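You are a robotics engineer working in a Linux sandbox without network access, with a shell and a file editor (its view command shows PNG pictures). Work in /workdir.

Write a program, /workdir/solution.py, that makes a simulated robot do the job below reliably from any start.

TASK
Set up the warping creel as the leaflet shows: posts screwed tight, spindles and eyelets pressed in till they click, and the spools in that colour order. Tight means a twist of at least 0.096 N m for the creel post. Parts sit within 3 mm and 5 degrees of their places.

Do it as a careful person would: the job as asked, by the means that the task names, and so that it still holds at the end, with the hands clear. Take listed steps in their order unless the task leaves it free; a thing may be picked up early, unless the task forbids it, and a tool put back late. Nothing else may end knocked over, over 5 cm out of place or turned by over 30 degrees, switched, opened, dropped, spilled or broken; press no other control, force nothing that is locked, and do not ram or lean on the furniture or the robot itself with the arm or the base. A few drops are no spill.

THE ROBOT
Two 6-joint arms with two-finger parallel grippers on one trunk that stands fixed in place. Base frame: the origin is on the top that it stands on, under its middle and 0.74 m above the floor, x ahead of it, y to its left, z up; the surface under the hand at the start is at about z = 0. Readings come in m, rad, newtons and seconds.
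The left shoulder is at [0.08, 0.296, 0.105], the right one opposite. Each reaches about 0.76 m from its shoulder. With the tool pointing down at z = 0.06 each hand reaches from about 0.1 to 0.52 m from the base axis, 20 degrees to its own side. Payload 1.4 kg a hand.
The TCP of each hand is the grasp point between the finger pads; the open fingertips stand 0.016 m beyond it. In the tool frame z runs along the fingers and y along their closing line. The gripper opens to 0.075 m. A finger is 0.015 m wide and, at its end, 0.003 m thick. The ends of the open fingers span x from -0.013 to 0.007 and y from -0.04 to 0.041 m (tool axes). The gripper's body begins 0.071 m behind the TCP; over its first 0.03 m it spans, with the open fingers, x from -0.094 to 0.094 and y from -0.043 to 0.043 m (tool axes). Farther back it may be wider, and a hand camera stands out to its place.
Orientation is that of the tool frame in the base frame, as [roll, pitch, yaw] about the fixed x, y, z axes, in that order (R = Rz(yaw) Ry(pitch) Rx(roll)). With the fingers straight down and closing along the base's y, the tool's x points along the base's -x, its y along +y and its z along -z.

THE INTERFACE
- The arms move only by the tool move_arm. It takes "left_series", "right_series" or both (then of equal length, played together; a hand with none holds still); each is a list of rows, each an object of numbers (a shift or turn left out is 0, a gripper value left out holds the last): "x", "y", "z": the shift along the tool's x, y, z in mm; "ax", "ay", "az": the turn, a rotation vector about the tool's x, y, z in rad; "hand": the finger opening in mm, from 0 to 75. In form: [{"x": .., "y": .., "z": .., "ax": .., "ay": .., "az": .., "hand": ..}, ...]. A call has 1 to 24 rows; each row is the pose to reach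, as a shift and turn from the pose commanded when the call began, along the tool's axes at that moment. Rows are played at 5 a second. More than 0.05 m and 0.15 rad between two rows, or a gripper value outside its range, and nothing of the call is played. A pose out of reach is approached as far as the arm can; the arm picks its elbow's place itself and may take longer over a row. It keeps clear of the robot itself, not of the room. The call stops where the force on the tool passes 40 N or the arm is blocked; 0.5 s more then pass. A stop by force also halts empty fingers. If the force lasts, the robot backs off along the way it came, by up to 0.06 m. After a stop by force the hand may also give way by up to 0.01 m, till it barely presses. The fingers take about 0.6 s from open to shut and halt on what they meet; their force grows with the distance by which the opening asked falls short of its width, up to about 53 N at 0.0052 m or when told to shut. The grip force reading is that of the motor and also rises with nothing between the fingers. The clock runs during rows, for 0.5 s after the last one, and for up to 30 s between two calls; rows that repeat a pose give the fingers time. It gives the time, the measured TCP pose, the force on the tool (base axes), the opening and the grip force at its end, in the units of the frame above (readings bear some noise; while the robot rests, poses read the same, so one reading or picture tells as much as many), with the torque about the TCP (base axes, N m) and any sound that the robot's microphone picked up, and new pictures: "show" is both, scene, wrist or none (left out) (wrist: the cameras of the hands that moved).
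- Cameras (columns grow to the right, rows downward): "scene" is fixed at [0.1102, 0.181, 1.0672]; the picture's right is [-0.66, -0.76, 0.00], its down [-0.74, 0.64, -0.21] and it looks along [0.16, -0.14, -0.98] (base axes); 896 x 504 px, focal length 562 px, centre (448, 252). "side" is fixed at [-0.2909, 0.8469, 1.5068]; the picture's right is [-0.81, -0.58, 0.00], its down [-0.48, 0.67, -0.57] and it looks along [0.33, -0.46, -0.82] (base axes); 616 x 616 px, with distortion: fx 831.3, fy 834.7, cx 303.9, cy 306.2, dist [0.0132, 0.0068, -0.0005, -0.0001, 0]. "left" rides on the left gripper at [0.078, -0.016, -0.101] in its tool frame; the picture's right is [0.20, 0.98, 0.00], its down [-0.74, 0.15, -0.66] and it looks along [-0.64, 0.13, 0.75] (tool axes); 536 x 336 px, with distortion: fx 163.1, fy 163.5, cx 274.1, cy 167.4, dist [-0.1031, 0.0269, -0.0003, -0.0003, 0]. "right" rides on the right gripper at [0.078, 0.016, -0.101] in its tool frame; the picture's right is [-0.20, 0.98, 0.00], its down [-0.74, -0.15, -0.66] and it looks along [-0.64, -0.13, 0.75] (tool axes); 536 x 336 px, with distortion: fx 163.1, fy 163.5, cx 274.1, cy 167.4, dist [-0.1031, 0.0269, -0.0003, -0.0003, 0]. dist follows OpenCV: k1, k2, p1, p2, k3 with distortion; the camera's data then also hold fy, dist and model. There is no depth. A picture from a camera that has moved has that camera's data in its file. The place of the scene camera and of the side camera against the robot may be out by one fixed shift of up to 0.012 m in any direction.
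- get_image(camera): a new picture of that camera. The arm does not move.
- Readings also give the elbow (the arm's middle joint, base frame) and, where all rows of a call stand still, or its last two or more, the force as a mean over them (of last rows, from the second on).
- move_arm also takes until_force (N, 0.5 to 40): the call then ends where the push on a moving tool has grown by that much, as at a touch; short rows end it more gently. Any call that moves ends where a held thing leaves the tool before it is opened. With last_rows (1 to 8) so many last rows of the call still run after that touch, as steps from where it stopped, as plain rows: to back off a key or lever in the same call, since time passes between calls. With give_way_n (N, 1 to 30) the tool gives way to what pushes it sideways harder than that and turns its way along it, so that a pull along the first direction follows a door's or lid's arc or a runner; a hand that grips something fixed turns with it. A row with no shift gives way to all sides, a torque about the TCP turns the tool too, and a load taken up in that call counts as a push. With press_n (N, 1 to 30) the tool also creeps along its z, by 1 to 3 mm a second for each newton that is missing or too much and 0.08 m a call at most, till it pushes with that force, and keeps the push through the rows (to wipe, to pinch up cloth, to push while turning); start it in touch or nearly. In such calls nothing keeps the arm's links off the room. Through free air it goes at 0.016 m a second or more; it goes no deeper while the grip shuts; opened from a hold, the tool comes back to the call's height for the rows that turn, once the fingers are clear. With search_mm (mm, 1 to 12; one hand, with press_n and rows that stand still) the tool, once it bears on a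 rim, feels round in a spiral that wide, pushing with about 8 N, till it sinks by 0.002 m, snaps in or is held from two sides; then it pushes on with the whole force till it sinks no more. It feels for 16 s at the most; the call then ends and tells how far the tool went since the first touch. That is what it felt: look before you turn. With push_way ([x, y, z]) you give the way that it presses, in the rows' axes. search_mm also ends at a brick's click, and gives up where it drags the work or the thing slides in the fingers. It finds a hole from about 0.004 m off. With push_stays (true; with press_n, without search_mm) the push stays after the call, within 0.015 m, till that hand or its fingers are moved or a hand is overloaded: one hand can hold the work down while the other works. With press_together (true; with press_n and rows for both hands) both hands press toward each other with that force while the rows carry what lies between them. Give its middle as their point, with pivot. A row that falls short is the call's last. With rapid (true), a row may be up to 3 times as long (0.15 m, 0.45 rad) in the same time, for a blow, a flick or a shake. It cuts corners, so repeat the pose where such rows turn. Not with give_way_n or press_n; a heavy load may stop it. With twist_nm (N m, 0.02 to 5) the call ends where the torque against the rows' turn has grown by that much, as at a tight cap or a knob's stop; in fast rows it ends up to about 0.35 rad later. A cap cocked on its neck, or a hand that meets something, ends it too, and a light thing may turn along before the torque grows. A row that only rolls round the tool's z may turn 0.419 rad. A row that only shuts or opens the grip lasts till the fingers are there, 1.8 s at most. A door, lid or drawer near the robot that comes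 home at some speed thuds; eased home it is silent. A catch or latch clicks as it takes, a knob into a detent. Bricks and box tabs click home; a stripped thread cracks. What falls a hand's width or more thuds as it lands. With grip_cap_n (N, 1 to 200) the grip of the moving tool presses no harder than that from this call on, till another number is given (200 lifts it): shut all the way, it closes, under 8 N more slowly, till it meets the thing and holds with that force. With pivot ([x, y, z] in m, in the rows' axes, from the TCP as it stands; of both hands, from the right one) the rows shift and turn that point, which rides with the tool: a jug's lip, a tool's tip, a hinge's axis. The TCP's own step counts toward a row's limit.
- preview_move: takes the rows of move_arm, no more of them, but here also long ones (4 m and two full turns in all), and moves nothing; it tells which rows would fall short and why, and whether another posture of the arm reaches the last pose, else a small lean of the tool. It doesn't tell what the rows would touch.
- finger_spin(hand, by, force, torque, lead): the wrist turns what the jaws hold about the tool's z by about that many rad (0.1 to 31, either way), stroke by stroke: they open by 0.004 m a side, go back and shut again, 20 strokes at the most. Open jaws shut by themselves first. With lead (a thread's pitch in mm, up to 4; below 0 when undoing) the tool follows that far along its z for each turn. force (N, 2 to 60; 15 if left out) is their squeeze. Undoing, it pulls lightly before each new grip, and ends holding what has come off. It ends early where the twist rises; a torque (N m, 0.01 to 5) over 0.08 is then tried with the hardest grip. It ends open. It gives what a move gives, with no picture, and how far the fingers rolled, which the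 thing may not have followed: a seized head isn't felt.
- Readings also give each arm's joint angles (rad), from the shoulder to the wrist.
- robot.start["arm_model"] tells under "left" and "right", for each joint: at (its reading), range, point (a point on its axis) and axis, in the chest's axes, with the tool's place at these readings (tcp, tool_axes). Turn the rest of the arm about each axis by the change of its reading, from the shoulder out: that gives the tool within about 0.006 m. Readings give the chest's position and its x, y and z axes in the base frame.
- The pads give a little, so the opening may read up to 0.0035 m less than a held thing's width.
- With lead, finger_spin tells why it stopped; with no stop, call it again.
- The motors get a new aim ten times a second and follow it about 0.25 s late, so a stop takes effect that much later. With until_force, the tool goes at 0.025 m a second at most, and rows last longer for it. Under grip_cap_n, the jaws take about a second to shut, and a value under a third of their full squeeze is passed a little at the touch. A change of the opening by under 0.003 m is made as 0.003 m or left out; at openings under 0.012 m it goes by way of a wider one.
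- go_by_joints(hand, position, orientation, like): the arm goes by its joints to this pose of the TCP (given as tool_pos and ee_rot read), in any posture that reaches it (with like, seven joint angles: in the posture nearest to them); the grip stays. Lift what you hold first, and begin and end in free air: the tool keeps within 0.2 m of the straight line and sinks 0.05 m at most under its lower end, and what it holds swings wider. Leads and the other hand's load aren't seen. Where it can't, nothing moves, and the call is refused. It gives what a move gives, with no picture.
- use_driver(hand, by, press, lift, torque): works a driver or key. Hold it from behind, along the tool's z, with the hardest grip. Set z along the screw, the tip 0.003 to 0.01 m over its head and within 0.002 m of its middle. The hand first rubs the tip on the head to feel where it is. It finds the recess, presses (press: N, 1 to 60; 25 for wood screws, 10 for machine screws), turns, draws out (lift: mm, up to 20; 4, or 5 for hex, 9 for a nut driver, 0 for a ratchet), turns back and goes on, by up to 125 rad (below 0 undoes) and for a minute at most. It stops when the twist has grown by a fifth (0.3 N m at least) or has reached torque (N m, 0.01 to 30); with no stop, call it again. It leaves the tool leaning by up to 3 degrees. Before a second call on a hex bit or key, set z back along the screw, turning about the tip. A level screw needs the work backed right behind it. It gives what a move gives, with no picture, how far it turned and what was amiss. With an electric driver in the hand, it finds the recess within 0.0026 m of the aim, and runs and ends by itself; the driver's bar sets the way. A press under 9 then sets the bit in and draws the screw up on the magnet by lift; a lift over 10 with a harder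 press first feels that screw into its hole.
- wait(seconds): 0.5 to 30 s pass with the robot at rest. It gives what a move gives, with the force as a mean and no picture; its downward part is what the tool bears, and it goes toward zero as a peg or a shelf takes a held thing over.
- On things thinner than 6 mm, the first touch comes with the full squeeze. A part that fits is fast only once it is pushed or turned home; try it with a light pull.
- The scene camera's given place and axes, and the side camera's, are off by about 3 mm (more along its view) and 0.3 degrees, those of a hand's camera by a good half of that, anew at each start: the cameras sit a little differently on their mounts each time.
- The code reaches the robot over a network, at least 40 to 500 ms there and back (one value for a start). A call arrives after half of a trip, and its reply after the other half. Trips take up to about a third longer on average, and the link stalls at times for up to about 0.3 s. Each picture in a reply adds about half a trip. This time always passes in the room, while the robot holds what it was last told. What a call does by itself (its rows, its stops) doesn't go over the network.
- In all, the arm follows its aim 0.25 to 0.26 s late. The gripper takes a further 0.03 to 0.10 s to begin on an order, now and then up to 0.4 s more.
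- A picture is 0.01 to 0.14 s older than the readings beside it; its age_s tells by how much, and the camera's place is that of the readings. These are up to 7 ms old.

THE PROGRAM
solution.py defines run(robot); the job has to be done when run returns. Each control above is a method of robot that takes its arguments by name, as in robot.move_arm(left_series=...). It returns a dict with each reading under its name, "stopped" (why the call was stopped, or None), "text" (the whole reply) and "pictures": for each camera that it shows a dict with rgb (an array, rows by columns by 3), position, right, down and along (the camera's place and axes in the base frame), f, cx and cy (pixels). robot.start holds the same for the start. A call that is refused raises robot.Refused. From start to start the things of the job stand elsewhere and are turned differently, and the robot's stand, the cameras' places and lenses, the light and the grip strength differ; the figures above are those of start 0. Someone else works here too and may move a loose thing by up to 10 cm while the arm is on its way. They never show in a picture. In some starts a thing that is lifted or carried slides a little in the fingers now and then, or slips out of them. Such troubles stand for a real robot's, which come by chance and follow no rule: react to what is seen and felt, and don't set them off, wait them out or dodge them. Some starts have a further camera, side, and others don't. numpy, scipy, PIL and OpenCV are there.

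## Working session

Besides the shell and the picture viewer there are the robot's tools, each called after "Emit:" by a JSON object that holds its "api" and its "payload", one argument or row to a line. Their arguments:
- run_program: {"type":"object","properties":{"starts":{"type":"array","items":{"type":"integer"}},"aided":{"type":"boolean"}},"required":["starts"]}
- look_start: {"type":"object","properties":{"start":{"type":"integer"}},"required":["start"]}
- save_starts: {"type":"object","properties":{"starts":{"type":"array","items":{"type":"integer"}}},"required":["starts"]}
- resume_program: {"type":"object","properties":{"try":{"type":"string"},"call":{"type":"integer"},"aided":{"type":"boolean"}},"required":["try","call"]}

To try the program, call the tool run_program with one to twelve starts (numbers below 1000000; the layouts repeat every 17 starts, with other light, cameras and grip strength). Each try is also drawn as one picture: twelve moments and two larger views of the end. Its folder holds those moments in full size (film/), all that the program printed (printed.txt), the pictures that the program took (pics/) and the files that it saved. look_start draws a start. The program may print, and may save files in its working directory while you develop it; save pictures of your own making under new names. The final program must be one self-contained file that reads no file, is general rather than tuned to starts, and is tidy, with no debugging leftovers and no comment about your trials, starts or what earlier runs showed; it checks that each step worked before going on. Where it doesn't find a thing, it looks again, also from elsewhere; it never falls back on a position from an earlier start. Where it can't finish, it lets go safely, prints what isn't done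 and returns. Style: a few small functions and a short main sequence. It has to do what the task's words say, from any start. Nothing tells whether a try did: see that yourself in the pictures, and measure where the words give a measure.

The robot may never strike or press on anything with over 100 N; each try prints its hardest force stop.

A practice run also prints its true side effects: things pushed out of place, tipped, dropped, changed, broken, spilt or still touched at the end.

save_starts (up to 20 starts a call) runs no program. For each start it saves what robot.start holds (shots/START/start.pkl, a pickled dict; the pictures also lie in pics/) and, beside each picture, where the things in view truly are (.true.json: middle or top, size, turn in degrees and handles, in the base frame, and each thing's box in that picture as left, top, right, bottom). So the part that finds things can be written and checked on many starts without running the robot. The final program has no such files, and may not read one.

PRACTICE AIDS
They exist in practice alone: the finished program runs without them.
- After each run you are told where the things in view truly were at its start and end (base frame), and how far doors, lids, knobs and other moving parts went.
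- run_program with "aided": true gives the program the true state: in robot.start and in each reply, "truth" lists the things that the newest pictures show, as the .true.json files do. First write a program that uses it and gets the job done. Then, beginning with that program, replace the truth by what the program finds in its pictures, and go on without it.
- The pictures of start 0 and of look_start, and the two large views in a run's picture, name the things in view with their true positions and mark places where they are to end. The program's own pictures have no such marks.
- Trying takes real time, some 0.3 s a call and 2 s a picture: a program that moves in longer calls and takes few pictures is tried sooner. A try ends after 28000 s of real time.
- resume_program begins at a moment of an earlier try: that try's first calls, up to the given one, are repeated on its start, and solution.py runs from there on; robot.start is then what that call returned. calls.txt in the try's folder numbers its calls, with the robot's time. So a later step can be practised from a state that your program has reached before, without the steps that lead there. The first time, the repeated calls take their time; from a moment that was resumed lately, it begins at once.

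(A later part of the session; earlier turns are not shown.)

```bash
cd /workdir; cat src/c_track.py
```

```text
from b_shape import *

# ---------------------------------------------------------------- the model of the work place


def spread(*values):
    """Standard deviations of a pose: three in mm, three in degrees."""
    return np.array(values) * np.repeat([MM, DEG], 3)


class Node:
    """A pose, given against a parent, whose uncertainty the world keeps; a thing if it has a kind."""

    def __init__(self, world, local=None, sigma=(0,) * 6, parent=None, kind=None):
        self.world, self.parent, self.kind, self.shape = world, parent, kind, SHAPES.get(kind)
        self.known, self.local, self.trust, self.tries = local is not None, np.eye(4) if local is None else local, 0, 0
        self.slots = world.enrol(self, sigma)

    @property
    def pose(self):
        return self.local if self.parent is None else self.parent.pose @ self.local

    def shift(self, step):
        self.local = self.local @ pose(step[:3], step[3:])

    def sensitivity(self):
        """Twist of the node, in its own axes, for each of its unknowns."""
        return np.eye(6)

    def lineage(self):
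        return [self] + (self.parent.lineage() if self.parent else [])

    def place(self, where, sigma, parent=None, axes=None):
        """Start anew at this pose in the world, now riding on parent; sigma holds about the frame axes."""
        self.parent, self.local = parent, where if parent is None else inv(parent.pose) @ where
        self.known, self.trust = True, 0
        self.world.forget(self, 0, np.zeros(6))
        self.world.doubt(self, sigma, where if axes is None else axes)


class World:
    """All nodes, with one covariance of their errors: a Kalman filter that is fed with edges from pictures."""

    def __init__(self):
        self.nodes, self.cov = [], np.zeros((0, 0))

    @property
    def things(self):
        return [node for node in self.nodes if node.shape and node.known]

    @property
    def seen(self):
        return [thing for thing in self.things if thing.shape.seen]

    def enrol(self, node, sigma):
        start, n = len(self.cov), len(sigma)
        self.nodes.append(node)
        self.cov = np.pad(self.cov, (0, n))
        self.cov[start:, start:] = np.diag(np.square(sigma))
        return np.arange(start, start + n)

    def forget(self, node, keep, sigma):
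        """Scale what is known of a node's error by keep and add fresh doubt."""
        self.cov[node.slots] *= keep
        self.cov[:, node.slots] *= keep
        self.cov[node.slots, node.slots] += np.square(sigma)

    def doubt(self, node, sigma, axes):
        """Add doubt about a node's pose that holds along and about the axes of a frame."""
        m = inv(node.pose) @ axes
        turn = m[:3, :3]
        root = np.block([[turn, np.cross(m[:3, 3], turn.T).T], [np.zeros((3, 3)), turn]]) * sigma
        self.cov[np.ix_(node.slots, node.slots)] += root @ root.T

    def jacobian(self, node, points, directions):
        """How far points fixed to a node move along the directions, for each unknown."""
        rows = np.zeros((len(points), len(self.cov)))
        for link in node.lineage() if node else []:
            m = link.pose
            moment = np.cross(points - m[:3, 3], directions)
            rows[:, link.slots] = np.hstack([directions @ m[:3, :3], moment @ m[:3, :3]]) @ link.sensitivity()
        return rows

    def shift(self, step):
        for node in self.nodes:
            node.shift(step[node.slots])

    def cast(self, eye, rays, skin=0.0):
        """Distance and colour of the first thing that each ray meets."""
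        with np.errstate(divide='ignore'):
            depth = np.where(rays[:, 2] < 0, -(eye[2] + skin) / rays[:, 2], np.inf)
        colour = np.where(depth < 0.9, COLOUR['table'], COLOUR['unknown'])
        for thing in self.seen:
            m = thing.pose
            start, ways = (eye - m[:3, 3]) @ m[:3, :3], rays @ m[:3, :3]
            entry = thing.shape.entry(start, ways, skin)
            nearer = entry < depth
            steel = start[2] + entry[nearer] * ways[nearer, 2] < thing.shape.steel_below
            colour[nearer], depth[nearer] = np.where(steel, COLOUR['steel'], thing.shape.colour), entry[nearer]
        return depth, colour

    def state(self):
        return self.cov.copy(), [(node, dict(vars(node))) for node in self.nodes]

    def restore(self, state):
        self.cov = state[0].copy()
        for node, values in state[1]:
            vars(node).update(values)

    def descend(self, view, things, moved, widths):
        """From a first step on, move all nodes till the edges of the things lie on those in the view."""
        after = self.cov
        self.shift(moved)
        for width in widths:
            edges = Edges(self, view.follow(), things).search(int(2.5 * width + 1))
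            for _ in range(4):
                points = edges.points()
                miss, trust = edges.match(edges.offsets(points), width)
                rows, weight = edges.jacobian(points), trust * edges.share / max(0.6 * width, 0.5) ** 2
                information = rows.T @ (rows * weight[:, None])
                after = np.linalg.solve(np.eye(len(moved)) + self.cov @ information, self.cov)
                step = after @ (rows.T @ (weight * miss) + information @ moved) - moved
                self.shift(step)
                view.follow()
                moved = moved + step
        self.cov = (after + after.T) / 2
        return Edges(self, view, things).tally()

    def first_steps(self, view, things):
        """A few steps, drawn from the present doubt, that bring most edges near those in the view."""
        edges, (values, vectors) = Edges(self, view, things), np.linalg.eigh(self.cov)
        draws = np.random.default_rng(0).normal(size=(2500, len(values))) @ (1.4 * vectors * np.sqrt(np.maximum(values, 0))).T
        offsets = draws @ edges.jacobian(edges.points()).T
        doubt = np.sqrt(np.square(offsets).mean()) if offsets.size else 0
        if doubt < 2.5:
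            return []
        edges.search(int(min(3 * doubt, 45)), 8)
        merit = np.array([edges.match(row, 0.3 * doubt)[1] @ edges.share for row in offsets])
        steps = []
        for _ in range(4):
            steps.append(draws[merit.argmax()])
            merit[np.square(offsets - offsets[merit.argmax()]).mean(1) < (0.4 * doubt) ** 2] = 0
        return steps

    def attempt(self, view, things):
        """The tally of the best fit that some first steps lead to, and the state that it would leave."""
        before, steps, tries = self.state(), self.first_steps(view, things), []
        for step in [np.zeros(len(self.cov))] + steps:
            tries.append((self.descend(view, things, step, (6, 3, 1.5, 0.7) if steps else (3, 1.5, 0.7)), self.state()))
            self.restore(before)
        view.follow()
        return max(tries, key=lambda one: one[0].sum(0) @ [-0.2, 1])

    def fit(self, view, things, suspect=None):
        """Bring the model into line with a view, if it can be; gives for each thing its outline expected and shown.

        Things that the view doesn't show where they should be are given to suspect, which may add doubt for a second try."""
        before = self.state()
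        tally, after = self.attempt(view, things)
        astray = tally @ [-0.3, 1] < -2
        if suspect and any([suspect(thing) for thing in itertools.compress(things, astray)]):
            second = self.attempt(view, things)
            if (second[0] - tally).sum(0) @ [-0.2, 1] > 5 and (second[0][astray] @ [-0.35, 1]).max() > 4.5:
                log('   rescued', [(t.kind, a, b) for t, a, b in zip(things, tally, second[0]) if a @ [-0.3, 1] < -2])
                tally, after = second
        view.fitted = np.maximum(tally @ [-0.3, 1], -2).sum() > 3
        self.restore(after if view.fitted else before)
        view.follow()
        return dict(zip(things, tally))


class View:
    """One picture, taken by the camera at a node."""

    def __init__(self, picture, camera, mask=None):
        self.rgb, self.camera = picture['rgb'], camera
        self.log = np.log(self.rgb.astype(np.float32) + 12)
        self.focal = np.array([picture['f'], picture.get('fy', picture['f'])])
        self.centre = np.array([picture['cx'], picture['cy']]) - 0.5
        self.dist = np.array(picture.get('dist', np.zeros(5)), float)
        self.mask = np.zeros(self.rgb.shape[:2], np.uint8) if mask is None else mask
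        self.pose, self.fitted = camera.pose, False

    def follow(self):
        if self.camera:
            self.pose = self.camera.pose
        return self

    @cached_property
    def cast(self):
        """The colour of the light, judged by the green table."""
        green = self.log[..., 1] > np.maximum(self.log[..., 0], self.log[..., 2]) + 0.03
        green = cv2.erode((green & (self.mask == 0)).astype(np.uint8), np.ones((9, 9))) > 0
        return np.median(self.log[green], 0) - LEVELS[COLOUR['table']] if green.sum() > 200 else np.zeros(3, np.float32)

    def balanced(self):
        return cv2.GaussianBlur(self.log, (0, 0), 0.8) - self.cast

    def table(self):
        """The pixels that show bare table."""
        like = norm(chroma(self.balanced()) - TINTS[COLOUR['table']], axis=2) < 0.1
        return cv2.erode((like & (self.mask == 0)).astype(np.uint8), np.ones((3, 3)))

    def hide(self, balls):
        """Mask what these balls cover."""
        size = balls[:, 3] / norm(balls[:, :3] - self.pose[:3, 3], axis=1) * self.focal[0] * 1.05 + 2.5
        for pixel, radius in zip(self.project(balls[:, :3]), size):
            if np.abs(pixel).max() < 2000:
                cv2.circle(self.mask, tuple(np.rint(pixel).astype(int)), int(radius + 0.5), 1, -1)

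    def project(self, points):
        local = (points - self.pose[:3, 3]) @ self.pose[:3, :3]
        depth = np.maximum(local[..., 2], 0.25 * norm(local, axis=-1) + 1e-9)
        x, y = local[..., 0] / depth, local[..., 1] / depth
        k1, k2, p1, p2, k3 = self.dist
        r = x * x + y * y
        gain = 1 + r * (k1 + r * (k2 + r * k3))
        pixels = np.stack([x * gain + 2 * p1 * x * y + p2 * (r + 2 * x * x),
                           y * gain + p1 * (r + 2 * y * y) + 2 * p2 * x * y], -1) * self.focal + self.centre
        return np.where((local[..., 2] < depth)[..., None], -1e4, pixels)

    def rays(self, pixels):
        flat = ((pixels - self.centre) / self.focal).reshape(-1, 2)
        if flat.size:
            flat = cv2.undistortPointsIter(flat[:, None], np.eye(3), self.dist, None, None, (cv2.TERM_CRITERIA_COUNT, 25, 0))[:, 0]
        return unit(np.c_[flat, np.ones(len(flat))]) @ self.pose[:3, :3].T

    def sample(self, image, pixels, mode=cv2.INTER_LINEAR):
        out = np.zeros(pixels.shape[:-1] + image.shape[2:], image.dtype)
        if out.size:
            maps = pixels.astype(np.float32).reshape(len(pixels), -1, 2)
            out.flat = cv2.remap(image, maps[..., 0], maps[..., 1], mode, borderMode=cv2.BORDER_REPLICATE)
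        return out

    def shows(self, pixels, border=3):
        size = np.array(self.rgb.shape[1::-1])
        inside = ((pixels >= border) & (pixels < size - border)).all(-1)
        column, row = np.moveaxis(np.clip(np.rint(pixels), 0, size - 1).astype(int), -1, 0)
        return inside & (self.mask[row, column] == 0)


def chroma(log):
    """The part of a log colour that shade doesn't change."""
    return log - log.mean(-1, keepdims=True)


LEVELS = np.log(np.array(list(PALETTE.values()), np.float32) + 12)
TINTS = chroma(LEVELS)


class Edges:
    """The edge points of some things that a view should show, and the edges that it does show near them."""

    def __init__(self, world, view, things):
        self.world, self.view, self.things = world, view, things
        eye, rows, owner = view.pose[:3, 3], [], []
        for i, thing in enumerate(things):
            m = thing.pose
            local = thing.shape.edges_from(apply(inv(m), eye))
            rows.append(np.c_[local[:, :3], apply(m, local[:, :3]), local[:, 3:6] @ m[:3, :3].T, local[:, 12]])
            owner += [i] * len(local)
        rows, owner = np.vstack(rows), np.array(owner, int)
        pixels = view.project(rows[:, 3:6])
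        along = view.project(rows[:, 3:6] + MM * rows[:, 6:9]) - pixels
        keep = view.shows(pixels) & (norm(along, axis=1) > 0.08) & (norm(along, axis=1) < 9)
        sight = rows[keep, 3:6] - eye
        keep[keep] = world.cast(eye, unit(sight), 0.4 * MM)[0] > norm(sight, axis=1) - 0.2 * MM
        self.local, self.owner, self.pixels = rows[keep, :3], owner[keep], pixels[keep]
        self.normal = unit(along[keep]) @ [[0, 1], [-1, 0]]
        self.mark = rows[keep, 9].astype(int)
        self.outward = np.sign(((view.project(rows[keep, 3:6] + MM * np.cross(rows[keep, 6:9], Z)) - self.pixels)
                                * self.normal).sum(1))
        spacing = np.array([thing.shape.spacing for thing in things])[self.owner]
        self.length = norm(along[keep], axis=1) * spacing / MM
        self.share = np.clip(self.length / 6, 0.15, 1)

    def points(self):
        out = np.zeros_like(self.local)
        for i, thing in enumerate(self.things):
            out[self.owner == i] = apply(thing.pose, self.local[self.owner == i])
        return out

    def offsets(self, points):
        """How far across its edge each point now lies from where the search began, in pixels."""
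        return ((self.view.project(points) - self.pixels) * self.normal).sum(1)

    def jacobian(self, points):
        slope = np.stack([self.offsets(points + 1e-5 * axis) for axis in (X, Y, Z)], 1)
        slope = (slope - self.offsets(points)[:, None]) / 1e-5
        rows = -self.world.jacobian(self.view.camera, points, slope)
        for i, thing in enumerate(self.things):
            mine = self.owner == i
            rows[mine] += self.world.jacobian(thing, points[mine], slope[mine])
        return rows

    def search(self, reach, count=5):
        """Keep the best few edges within reach of each point, rated by strength and by the colours on their sides."""
        view, steps = self.view, np.arange(-reach - 2.5, reach + 2.6, 0.5)
        line = self.pixels[:, None] + steps[:, None] * self.normal[:, None]
        along = (self.normal @ [[0, 1], [-1, 0]])[:, None]
        profile = sum(view.sample(view.log, line + k * along) for k in (-0.8, 0, 0.8)) / 3
        value = np.exp(profile)
        strength = norm((value[:, 6:-4] - value[:, 4:-6]), axis=2)
        change = (profile[:, 8:-2] + profile[:, 10:] - profile[:, 2:-8] - profile[:, :-10]) / 2
        contrast = norm(profile[:, 7:-3] - profile[:, 3:-7], axis=2)
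        rating = contrast ** 2 / (contrast ** 2 + 0.13 ** 2) * self.colour_match(change) * view.shows(line[:, 5:-5], 1)
        before, peak, after = strength[:, :-2], strength[:, 1:-1], strength[:, 2:]
        rating = np.where((peak > before) & (peak >= after), rating[:, 1:-1], 0)
        place = steps[6:-6] + 0.25 * (after - before) / np.maximum(2 * peak - before - after, 1e-6)
        best = np.argsort(-rating, 1)[:, :count]
        self.found, self.rating = np.take_along_axis(place, best, 1), np.take_along_axis(rating, best, 1)
        return self

    def colour_match(self, change):
        eye = self.view.pose[:3, 3]
        sides = [self.world.cast(eye, self.view.rays(self.pixels + k * self.normal))[1] for k in (-1.2, 1.2)]
        for side, sign in zip(sides, (-1, 1)):
            inner = (self.mark >= 0) & (self.outward == -sign)
            side[inner] = self.mark[inner]
        wanted = TINTS[sides[1]] - TINTS[sides[0]]
        miss = norm(chroma(change) - wanted[:, None], axis=2) / (0.13 + 0.45 * norm(wanted, axis=1))[:, None]
        match = np.exp(-0.5 * miss ** 2)
        match[(sides[0] == COLOUR['unknown']) | (sides[1] == COLOUR['unknown'])] = 0.6
        hole = self.mark == COLOUR['hole']
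        match[hole] = np.clip(change[hole].mean(2) * self.outward[hole, None] / 0.3, 0, 1)
        self.share = self.share * np.where((sides[0] == sides[1]) & ~hole, 0.5, 1)
        return match

    def match(self, offsets, width):
        """For each point the miss to its likeliest edge, and how far that edge is to be trusted."""
        miss = self.found - offsets[:, None]
        trust = self.rating / (1 + (miss / np.reshape(width, (-1, 1))) ** 2) ** 2
        best = trust.argmax(1)[:, None]
        return np.take_along_axis(miss, best, 1)[:, 0], np.take_along_axis(trust, best, 1)[:, 0]

    def tally(self):
        """For each thing the length of outline that the view should show, and how much of it it does show."""
        trust = self.search(3).match(np.zeros(len(self.pixels)), 1.0)[1]
        return np.stack([np.bincount(self.owner, self.share * part, len(self.things)) for part in (1, trust)], 1)
```

```bash
cd /workdir; cat src/c2_find.py src/d_arm.py
```

```text
from c_track import *

# ---------------------------------------------------------------- finding things in pictures

COLOURS = ('blue', 'red', 'yellow', 'white')
# The tilts at which a kind of thing may be met, each with its spread (both in degrees) and its weight.
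UPRIGHT, LYING = (0, 0, 1), (90, 7, 1)
STANCES = {'leaflet': [(30, 0.3, 1)], 'post': [UPRIGHT, UPRIGHT, LYING], 'spindle': [LYING, LYING, LYING, UPRIGHT],
           'eyelet': [(90, 0.3, 1), (90, 0.3, 1), (74, 0.3, 1), (74, 0.3, 1), (80, 7, 0.85), (0, 0, 1.1), (180, 0, 0.65)],
           **dict.fromkeys(COLOURS, [UPRIGHT, UPRIGHT, LYING])}
FIELD = np.array([[-0.05, -0.65], [0.68, 1.0]])
CELL = 5 * MM
GRID = np.stack(np.meshgrid(*(np.arange(lo + CELL / 2, hi, CELL) for lo, hi in FIELD.T), [0]), -1)[:, :, 0]
RIVALS = TINTS[[COLOUR[name] for name in ('table', 'cherry', 'birch', 'china', 'blue', 'red', 'yellow')]]


def in_field(points):
    return ((points[..., :2] > FIELD[0]) & (points[..., :2] < FIELD[1])).all(-1)


def bare_table(view):
    """The cells of the grid at which a view shows the bare table."""
    pixels = view.project(GRID)
    return view.shows(pixels) & (view.sample(view.table(), pixels, cv2.INTER_NEAREST) > 0)


def on_map(grid, points):
    """Values of a map of the field at points."""
    size = np.array(grid.shape[::-1])
    cell = np.clip((points[..., :2] - FIELD[0]) / (FIELD[1] - FIELD[0]) * size, 0, size - 1).astype(int)
    return grid[cell[..., 1], cell[..., 0]]


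class Ground:
    """The height of the table and of the flat things on it."""

    def __init__(self, world):
        self.heights = np.zeros(np.rint((FIELD[1] - FIELD[0]) / MM).astype(int)[::-1], np.float32)
        tops = [apply(thing.pose, [(lo[0], lo[1], hi[2]), (hi[0], lo[1], hi[2]), hi, (lo[0], hi[1], hi[2])])
                for thing in world.seen if thing.pose[2, 2] > 0.99 for lo, hi in thing.shape.boxes]
        for top in sorted((top for top in tops if top[0, 2] < 0.06), key=lambda top: top[0, 2]):
            cv2.fillConvexPoly(self.heights, np.rint((top[:, :2] - FIELD[0]) / MM).astype(np.int32), float(top[:, 2].mean()))
        self.limits = cv2.erode(self.heights, np.ones((5, 5))), cv2.dilate(self.heights, np.ones((13, 13)))

    def at(self, points):
        return on_map(self.heights, points)

    def rest(self, shape, places):
        """Poses of a shape let down at places (x, y, yaw, tilt, perch); an upright peg is taken to stand in a hole.

        Beside a step in the ground, the perch tells how far up that step a rod lies, from 0 to 1."""
        m = pose(places[:, :3] * [1, 1, 0], Z * places[:, 2:3]) @ pose((0, 0, 0), Y * places[:, 3:4])
        if shape.rods:
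            z, radius = np.array([(z, r) for z0, z1, r, _ in shape.rods for z in np.linspace(z0, z1, 5)]).T
            axis = apply(m, z[:, None] * Z)
            low, high = ((on_map(limit, axis) + radius * np.abs(np.sin(places[:, 3:4])) - axis[..., 2]).max(1) for limit in self.limits)
            m[:, 2, 3] = low + places[:, 4].clip(0, 1) * (high - low)
        m[:, 2, 3] = np.where(np.cos(places[:, 3]) > 0.8, self.at(places), m[:, 2, 3])
        return m


def clutter_gap(world, ground):
    """A map of the distance from whatever is large and is neither bare table nor a known thing."""
    eye = np.array([0.3, 0.2, 50])
    covered = world.cast(eye, unit(GRID - eye).reshape(-1, 3))[0].reshape(world.bare.shape) < norm(GRID - eye, axis=2) - MM
    other = ~(world.bare | covered | (ground.at(GRID) > 0))
    large = cv2.morphologyEx(other.astype(np.uint8), cv2.MORPH_OPEN, cv2.getStructuringElement(cv2.MORPH_ELLIPSE, (12, 12)))
    return cv2.distanceTransform(1 - large, cv2.DIST_L2, 3) * CELL


class Clues:
    """The edges of a view that the known things don't account for, next to pixels of a shape's colour."""

    def __init__(self, world, view, shape):
        self.view, self.shape, size = view, shape, view.mask.shape[::-1]
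        grid = np.stack(np.meshgrid(*(np.arange(1.5, n, 4) for n in size)), -1)
        rays = view.rays(grid)
        depth, colour = world.cast(view.pose[:3, 3], rays)
        depth = np.minimum(depth, 9)
        self.depth, within, paper = (cv2.resize(a.reshape(grid.shape[:2]).astype(np.float32), size) for a in
                                     (depth, in_field(view.pose[:3, 3] + rays * depth[:, None]), colour == COLOUR['label']))
        self.known = view.mask | (paper > 0.1)
        self.explain(world, world.seen)
        self.table, bare, smooth = np.zeros_like(view.mask), view.table() * (within > 0.5), view.balanced()
        if bare.any():
            cv2.fillConvexPoly(self.table, cv2.convexHull(cv2.findNonZero(bare)), 1)
        self.table = cv2.dilate(self.table, np.ones((25, 25))) * (within > 0.5)
        tint, light = chroma(smooth), smooth.mean(2) - LEVELS[shape.colour].mean()
        own, *others = (np.square(tint - each) @ np.ones(3, np.float32) for each in (TINTS[shape.colour], *RIVALS))
        vivid = float(norm(TINTS[shape.colour]))
        keenness = 0.5 if shape.rods else 0.25
        self.likeness = np.exp(-keenness * (own / (0.13 + 0.3 * vivid) ** 2 + np.maximum(own - np.min(others, 0), 0) / 0.2 ** 2
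                                            + np.minimum(light + 0.45, 0) ** 2 / (0.15 + 0.8 * vivid) ** 2)) * (paper < 0.1)
        dx, dy = (cv2.Scharr(view.log, -1, *order) / 32 for order in ((1, 0), (0, 1)))
        field = np.stack([(dx * dx - dy * dy).sum(2), 2 * (dx * dy).sum(2)], -1) / ((dx * dx + dy * dy).sum(2) + 0.07 ** 2)[..., None]
        field *= (cv2.dilate(self.likeness, np.ones((5, 5))) * (self.known == 0))[..., None]
        self.field, self.blur = field, None

    def explain(self, world, things):
        """Rule out the edges of these things as clues."""
        if things:
            edges = Edges(world, self.view, things)
            for pixel, normal, length in zip(edges.pixels, edges.normal, edges.length):
                ends = np.rint(pixel + np.outer([-0.6, 0.6], normal[::-1] * [1, -1]) * length).astype(int)
                cv2.line(self.known, tuple(ends[0]), tuple(ends[1]), 1, 2)

    def blurred(self, blur):
        if blur != self.blur:
            self.blur, self.soft = blur, np.clip(cv2.GaussianBlur(self.field, (0, 0), blur) * (0.75 + 0.6 * blur), -1, 1)
        return self.soft

    def sees(self, points, pixels):
        behind = norm(points - self.view.pose[:3, 3], axis=-1) - self.view.sample(self.depth, pixels)
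        return self.view.shows(pixels) & (behind < 0.008)

    def filling(self, poses):
        """For each pose how many points of the core the view should show, and how many have the right colour."""
        points = apply(poses, self.shape.core)
        pixels = self.view.project(points)
        shown = self.sees(points, pixels)
        return np.stack([shown.sum(1), (shown * np.minimum(2 * self.view.sample(self.likeness, pixels), 1)).sum(1)])

    def support(self, poses, blur):
        """For each pose the length of outline that the view should show, and how much of it it does show."""
        view, rows, out = self.view, self.shape.sketch, np.zeros((2, len(poses)))
        inside = view.shows(view.project(apply(poses, rows[::9, :3]))).any(1)
        poses = poses[inside]
        eye = np.einsum('nji,nj->ni', poses[:, :3, :3], view.pose[:3, 3] - poses[:, :3, 3])
        if self.shape.rods:
            poses, eye = poses @ about_z(np.arctan2(eye[:, 1], eye[:, 0])), np.c_[norm(eye[:, :2], axis=1), 0 * eye[:, 0], eye[:, 2]]
        sight = eye[:, None] - rows[:, :3]
        faces = np.stack([(sight * rows[:, 6:9]).sum(2), (sight * rows[:, 9:12]).sum(2)]) / norm(sight, axis=2)
        facing = (faces.max(0) > 0.12) * np.where((faces.min(0) > 0.2) & bool(self.shape.rods), 0.4, 1)
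        points = apply(poses, rows[:, :3])
        pixels = view.project(points)
        along = view.project(apply(poses, rows[:, :3] + rows[:, 3:6])) - pixels
        length = norm(along, axis=2) + 1e-6
        c, s = np.moveaxis(along, -1, 0) / length
        field, fresh = view.sample(self.blurred(blur), pixels), view.sample(self.known, pixels, cv2.INTER_NEAREST) == 0
        response = field[..., 0] * (s * s - c * c) - field[..., 1] * 2 * c * s
        if self.shape.rods:
            across = unit(view.project(apply(poses, rows[:, :3] + MM * (rows[:, 6:9] + rows[:, 9:12]))) - pixels) * (0.8 + blur)
            step = view.sample(self.likeness, pixels - across) - view.sample(self.likeness, pixels + across)
            response = np.maximum(response, np.minimum(1.3 * step, 1) - 0.2)
        weight = facing * self.sees(points, pixels) * np.minimum(length, 6) / 6
        out[:, inside] = (weight * np.where(fresh, 1, 0.5)).sum(1), (weight * fresh * response).sum(1)
        return out

    def guesses(self, ground, stances, rng, n):
        """Places, with the spread and weight of their stance, at which a piece of the outline lies on an edge of the view."""
        view, field = self.view, self.blurred(1.5)
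        odds = (np.square(field).sum(2) * self.table).ravel().astype(float) + 1e-12
        row, column = np.unravel_index(rng.choice(len(odds), n, p=odds / odds.sum()), self.table.shape)
        pixels, angle = np.c_[column, row].astype(float), np.arctan2(*field[row, column].T[::-1]) / 2 + np.pi / 2
        rays, beside = (r / np.maximum(-r[:, 2:], 0.05) for r in (view.rays(pixels), view.rays(pixels + heading(angle)[:, :2])))
        tilt, sway, weight = (np.array(stances)[rng.integers(len(stances), size=n)] * [DEG, DEG, 1]).T
        tilt = tilt + sway * rng.normal(size=n)
        piece = self.shape.sketch[rng.integers(len(self.shape.sketch), size=n)]
        tangent = np.einsum('nij,nj->ni', pose((0, 0, 0), Y * tilt[:, None])[:, :3, :3], piece[:, 3:6])
        yaw = np.arctan2(*(beside - rays).T[1::-1]) - np.arctan2(*tangent.T[1::-1]) + np.pi * rng.integers(2, size=n)
        places = np.c_[view.pose[:2, 3] + rays[:, :2] * view.pose[2, 3], yaw, tilt, rng.uniform(-0.3, 0.7, n), sway, weight]
        for _ in range(2):
            points = apply(ground.rest(self.shape, places), piece[:, None, :3])[:, 0]
            places[:, :2] += view.pose[:2, 3] + rays[:, :2] * (view.pose[2, 3] - points[:, 2:]) - points[:, :2]
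        return places


class Search:
    """A search in some views for things of a kind that aren't yet known."""

    def __init__(self, world, views, kind, keep=48):
        self.world, self.shape, self.ground, self.stances = world, SHAPES[kind], Ground(world), STANCES.get(kind, [UPRIGHT])
        self.clues = [Clues(world, view, self.shape) for view in views]
        self.plain = np.clip(clutter_gap(world, self.ground) / 0.035, 0.15, 1)
        self.rng, (lo, hi) = world.rng, self.shape.bounds
        self.ends, self.size = np.array([lo, hi]) * (Z if self.shape.rods else 1), norm(hi - lo)
        seeds = []
        for clue in self.clues:
            places = clue.guesses(self.ground, self.stances, self.rng, 3000 if self.shape.rods else 6000)
            seeds.append(self.choose(places, keep, 1.5, [clue]))
        self.places = np.vstack(seeds)
        for blur, step, share in ((3, 5, 2), (3, 3.5, 1), (1.5, 2.5, 1), (1.5, 1.5, 0.7), (0.7, 1, 0.5), (0.7, 0.5, 0.5)):
            self.places = self.choose(self.places, int(share * keep), blur)
            for _ in range(3):
                self.places = self.improved(self.places, blur, step * MM)

    def support(self, places, blur, clues=None):
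        poses = self.ground.rest(self.shape, places)
        support = sum(clue.support(poses, blur) for clue in clues or self.clues)
        if self.shape.rods:
            shown, right = sum(clue.filling(poses) for clue in self.clues)
            support[1] *= (0.3 + 0.7 * right / (shown + 1)) * on_map(self.plain, places) * places[:, 6]
        for shape, spot in self.world.phantoms:
            support[1, norm(apply(poses, self.ends.mean(0)) - spot, axis=1) < 0.2 * self.size] *= 0.7 if shape is self.shape else 1
        return support

    def merit(self, places, *arguments):
        return np.where(in_field(places), [-0.25, 1] @ self.support(places, *arguments), -np.inf)

    def choose(self, places, n, *arguments):
        """The best places, no two of them alike."""
        marks, chosen = apply(self.ground.rest(self.shape, places), self.ends), []
        for i in np.argsort(-self.merit(places, *arguments))[:12 * n]:
            if len(chosen) < n and (norm(marks[chosen] - marks[i], axis=2).max(1) > 0.008 + 0.08 * self.size).all():
                chosen.append(i)
        return places[chosen]

    def improved(self, places, blur, step, n=8):
        tries, rng = np.repeat(places[:, None], n, 1), self.rng
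        slide = heading(tries[:, 1, 2] + np.pi / 2 * rng.integers(2, size=len(tries)))[:, :2]
        tries[:, 1, :2] += slide * rng.normal(size=(len(tries), 1)) * 0.15 * self.size
        moves = rng.normal(size=tries.shape) * step * (np.arange(n) > 1)[:, None]
        tries[..., :3] += moves[..., :3] * [1, 1, 1.5 / self.size]
        tries[..., 3] += moves[..., 3] * 200 * tries[..., 5]
        tries[..., 4] = (tries[..., 4] + moves[..., 4] * 120).clip(0, 1)
        return tries[np.arange(len(tries)), self.merit(np.vstack(tries), blur).reshape(-1, n).argmax(1)]

    def rivals(self, where, n=24):
        """For each stance the best pose about this one, and the stance's weight."""
        for tilt, sway, weight in sorted(set(self.stances)):
            yaw, middle = np.arange(n) * 2 * np.pi / n, apply(where, self.ends.mean(0))
            spots = middle - heading(yaw) * np.sin(tilt * DEG) * self.ends.mean(0)[2]
            places = np.c_[spots[:, :2], yaw, np.tile([tilt * DEG, 0.3, sway * DEG, weight], (n, 1))]
            for blur, step in [(1.5, 2)] * 3 + [(0.7, 1)] * 3 + [(0.7, 0.5)] * 2:
                places = self.improved(places, blur, step * MM)
            yield self.ground.rest(self.shape, places)[self.merit(places, 0.7).argmax()], weight

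    def best(self):
        """The likeliest pose that is left, with the outline that the views should show of it and do show."""
        for clue in self.clues:
            clue.explain(self.world, [thing for thing in self.world.things if thing.shape is self.shape])
        poses, merit = self.ground.rest(self.shape, self.places), self.merit(self.places, 0.7)
        for thing in self.world.seen if self.shape.rods else []:
            merit[(thing.shape.distance(apply(inv(thing.pose) @ poses, self.shape.core[-3:])) < -MM).any(1)] = -np.inf
        i = merit.argmax()
        return poses[i], *self.support(self.places[i:i + 1], 0.7)[:, 0] * np.isfinite(merit[i])
from c2_find import *

# ---------------------------------------------------------------- the arms

MASSES = ((1, (0, 0, 0.13), 1.2), (2, (0.12, 0, 0.055), 1.0), (3, (0.06, 0, 0.05), 0.47), (4, (0, 0, 0), 0.4),
          (5, (0.06, 0, -0.013), 0.5))
FRICTION = np.array([0.25, 0.55, 0.55, 0.42, 0.38, 0.4]) * DEG
# How far each joint trails its aim by friction and for a N m of weight, and how well that is known beforehand.
LAG = np.c_[FRICTION, np.array([0, 0, -0.05, 0.1, -0.5, 0]) * DEG]
LAG_DOUBT = np.c_[0.2 * FRICTION, np.array([0.01, 0.03, 0.04, 0.3, 0.8, 0.8]) * DEG]
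STIFFNESS, RUN_UP = np.array([80, 80, 80, 10, 10, 10]), 1.2 * DEG
# An arm's unknowns: shift and turn of its foot, and for each joint its offset, its give for a N m and its play.
ARM_MEAN = np.r_[spread(5, 0, -1, 0, -0.3, 0), np.array([0, 0, 0, 0.5, 0, 0, 0, .05, .06, .8, 1.2, 1, .2, .05, 0, 0, 0, 0]) * DEG]
ARM_DOUBT = np.r_[spread(12, 8, 5, .5, .6, .6), np.array([.8, .8, .8, 2.5, 1.6, 1.6, 0, .05, .06, .4, .6, .6, .1, .05, .05, .1, .1, .1]) * DEG]
HAND_DOUBT = spread(0.6, 0.6, 0.6, 0.17, 0.17, 0.17)


def joint_moments(frames, point, force):
    """Moment about each joint of a force at a point."""
    return np.stack([(np.cross(point - m[..., :3, 3], force) * (m[..., :3, :3] @ axis)).sum(-1)
                     for m, axis in zip(frames, AXES)], -1)


def weight_moments(frames):
    return sum(joint_moments(frames, frames[i][..., :3, :3] @ centre + frames[i][..., :3, 3], -9.81 * mass * Z)
               * (np.arange(6) <= i) for i, centre, mass in MASSES)


def between(a, b, step, turn):
    """Poses on the straight way from a to b, no more than a step and a turn apart."""
    move = twist(inv(a) @ b)
    n = int(max(norm(move[:3]) / step, norm(move[3:]) / turn)) + 1
    share = np.arange(1, n + 1)[:, None] / n
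    return a @ pose(share * move[:3], share * move[3:])


def picture_pose(picture):
    return frame(picture['position'], picture['right'], picture['along'])


class Arm(Node):
    """An arm: where its tool truly is for a posture as read, and the moves that take it to a posture."""

    def __init__(self, world, robot, side):
        super().__init__(world, np.eye(4), ARM_DOUBT)
        self.robot, self.side, self.error, self.held, self.clicks = robot, side, ARM_MEAN.copy(), None, 0
        self.hand, self.plinth = Node(world, np.eye(4), HAND_DOUBT, self), Node(world, np.eye(4), kind='foot')
        self.aim, self.adrift, self.shunned = self.reading(robot.start), False, []
        self.lag, self.lag_cov = LAG.copy(), np.square(LAG_DOUBT)[:, None] * np.eye(2)
        self.q, self.slack, self.way = inverse(self.aim, side), np.zeros(6), np.zeros(6)
        self.camera = Node(world, inv(self.aim) @ picture_pose(robot.start['pictures'][side]),
                           spread(1.5, 1.5, 1.5, 0.2, 0.2, 0.2), self.hand)
        self.read(robot.start)

    @property
    def other(self):
        return next(arm for arm in self.world.arms if arm is not self)

    def reading(self, reply):
        return pose(reply[self.side + '_tool_pos'], Rotation.from_euler('xyz', reply[self.side + '_ee_rot']).as_rotvec())

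    def read(self, reply):
        q = inverse(self.reading(reply), self.side)
        keep = np.exp(-norm(q - self.q) / 0.6)
        self.world.forget(self.hand, keep, HAND_DOUBT * np.sqrt(1 - keep ** 2))
        self.hand.local = pose(*np.split(keep * twist(self.hand.local), 2))
        self.slack = np.clip(self.slack + (q - self.q) / (0.2 * DEG), -1, 1)
        self.q, self.reply, self.opening = q, reply, reply[self.side + '_opening']
        self.strain = np.nan_to_num(inverse(self.aim, self.side) - q)
        self.force = np.array(reply.get(self.side + '_mean force', reply[self.side + '_wrist_force']))
        self.shift(0)

    def foot(self):
        return pose(SHOULDER[self.side] + self.error[:3], self.error[3:6]) @ pose(-SHOULDER[self.side])

    def bend(self, q, load=0):
        """How far the joints truly stand from their readings."""
        offset, give, play = self.error[6:].reshape(3, 6)
        return offset + give * (weight_moments(link_frames(q, self.side)) + load) - play * self.slack

    def frames(self, q, load=0):
        """True frames of the links and the tool at postures q."""
        foot = self.foot()
        return [foot @ m for m in link_frames(q + self.bend(q, load), self.side)]

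    def tool(self, q):
        return self.frames(q)[-1] @ self.hand.local

    def posture(self, tool):
        """Joint readings that truly put the tool at these poses; NaN where out of reach."""
        real = inverse(inv(self.foot()) @ tool @ inv(self.hand.local), self.side)
        return real - self.bend(np.nan_to_num(real) - self.error[6:12])

    def shift(self, step):
        self.error = self.error + step
        self.links = self.frames(self.q, STIFFNESS * (np.clip(self.strain, -1.5 * FRICTION, 1.5 * FRICTION) - self.strain))
        self.local, self.plinth.local = self.links[-1], self.foot() @ pose(SHOULDER[self.side] * [1, 1, 0])

    def sensitivity(self):
        turn, tcp = self.local[:3, :3], self.local[:3, 3]
        axes = [*np.eye(3), *(m[:3, :3] @ axis for m, axis in zip(self.links, AXES))]
        points = [SHOULDER[self.side]] * 3 + [m[:3, 3] for m in self.links]
        turns = np.array([np.r_[np.cross(a, tcp - p) @ turn, a @ turn] for a, p in zip(axes, points)]).T
        joints = turns[:, 3:]
        return np.hstack([np.vstack([turn.T, np.zeros((3, 3))]), turns,
                          joints * weight_moments(self.links), -joints * self.slack])

    def balls(self, q, opening=None):
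        """Centres (for each posture) and radii of the balls that fill the hand and the links."""
        frames = self.frames(q)
        groups = [(frames[-1], hand_balls(self.side, self.opening if opening is None else opening))]
        groups += [(frames[i], balls) for i, balls in LINK_BALLS.items()]
        return (np.concatenate([apply(m, balls[:, :3]) for m, balls in groups], -2),
                np.concatenate([balls[:, 3] for _, balls in groups]))

    def call(self, aims, opening=None, **options):
        """Play up to 24 aims for the tool, as read; tells whether all were played."""
        steps = [twist(inv(self.aim) @ m) * np.repeat([1000, 1], 3) for m in aims]
        grip = {} if opening is None else {'hand': float(np.clip(opening / MM, 0, 75))}
        rows = [dict(zip(('x', 'y', 'z', 'ax', 'ay', 'az'), step.tolist()), **grip) for step in steps]
        reply = self.robot.move_arm(**{self.side + '_series': rows}, **options)
        self.clicks += 'snap' in reply['text'] or 'click' in reply['text']
        whole = not reply['stopped'] and 'out of reach' not in reply['text']
        self.aim = aims[-1] if whole else self.reading(reply)
        for arm in self.world.arms:
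            arm.adrift |= not whole
            arm.read(reply)
        return whole

    def take_aim(self):
        """After a stop the robot's aim is not known exactly: give it a new one, the pose at which the arm stands."""
        position, orientation, like = (list(self.reply[self.side + name]) for name in ('_tool_pos', '_ee_rot', '_joint angles'))
        try:
            reply = self.robot.go_by_joints(hand=self.side, position=position, orientation=orientation, like=like)
        except self.robot.Refused:
            return
        self.aim, self.adrift = self.reading(self.reply), bool(reply['stopped'])
        self.read(reply)

    def burdens(self, q):
        return np.c_[self.way, weight_moments(link_frames(q, self.side))]

    def learn(self, moved):
        """Note how far the joints that have just moved freely trail their aims."""
        burdens = self.burdens(self.q)
        reach = np.einsum('jab,jb->ja', self.lag_cov, burdens) * (np.abs(moved) > 2 * DEG)[:, None]
        gain = reach / ((reach * burdens).sum(1) + (0.4 * DEG) ** 2)[:, None]
        self.lag = self.lag + gain * (self.strain - (self.lag * burdens).sum(1))[:, None]
        self.lag_cov = self.lag_cov - gain[:, :, None] * reach[:, None]

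    def play(self, postures, opening=None, rest=1, **options):
        """Go through postures, aiming beyond each by what friction, weight and play hold back."""
        aims = []
        for before, q in zip([self.q, *postures], postures):
            self.way = np.clip(self.way + (q - before) / (0.12 * DEG), -1, 1)
            beyond = (self.lag * self.burdens(q)).sum(1) + self.error[18:] * (self.way - self.slack)
            aims.append(forward(np.clip(q + beyond, LOW + 0.003, HIGH - 0.003), self.side))
        return self.steer(aims + aims[-1:] * rest, opening, **options)

    def steer(self, aims, opening=None, **options):
        """Play any number of aims, with rows put between those that lie too far apart."""
        if self.adrift:
            self.take_aim()
        rows = []
        for before, aim in zip([self.aim, *aims], aims):
            rows += list(between(before, aim, 0.045, 0.14))
        return all(self.call(rows[i:i + 24], opening, **options) for i in range(0, len(rows), 24))

    def move(self, tool, step=12 * MM):
        """Take the tool straight to a true pose; tells whether it could."""
        postures = self.line(tool, step)
        return bool((joint_room(postures) > 0).all()) and self.play(postures)

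    def creep(self, tool):
        """Take the tool to a true pose by a slow run-up from above, long enough for every joint to come unstuck."""
        goal, above = self.posture(np.array([tool, pose(8 * MM * Z) @ tool]))
        raising = np.sign(joint_moments(link_frames(goal, self.side), tool[:3, 3], Z) + 1e-3)
        start = np.where(np.abs(above - goal) > RUN_UP, above, goal + RUN_UP * raising).clip(LOW + 0.01, HIGH - 0.01)
        return min(joint_room(goal), joint_room(start)) > 0 and self.play(
            [*self.sweep(self.q, start, 12 * MM), *np.linspace(start, goal, 5)])

    def grip(self, opening, force=200):
        return self.call([self.aim] * (6 if opening == 0 else 3), opening, grip_cap_n=force)

    def sweep(self, a, b, step=35 * MM):
        """Postures from a to b, close enough together to be rows."""
        fine = np.linspace(a, b, 41)
        m = forward(fine, self.side)
        turn = Rotation.from_matrix(np.swapaxes(m[:-1, :3, :3], 1, 2) @ m[1:, :3, :3]).magnitude()
        cost = np.r_[0, np.cumsum(np.maximum(norm(np.diff(m[:, :3, 3], axis=0), axis=1) / step, turn / 0.115) + 1e-9)]
        return a + (b - a) * np.interp(np.linspace(0, cost[-1], int(cost[-1]) + 2)[1:], cost, np.linspace(0, 1, 41))[:, None]

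    def line(self, tool, step=12 * MM):
        """Postures that take the tool straight to a true pose."""
        return self.posture(between(self.hand.pose, tool, step, 0.1))
```

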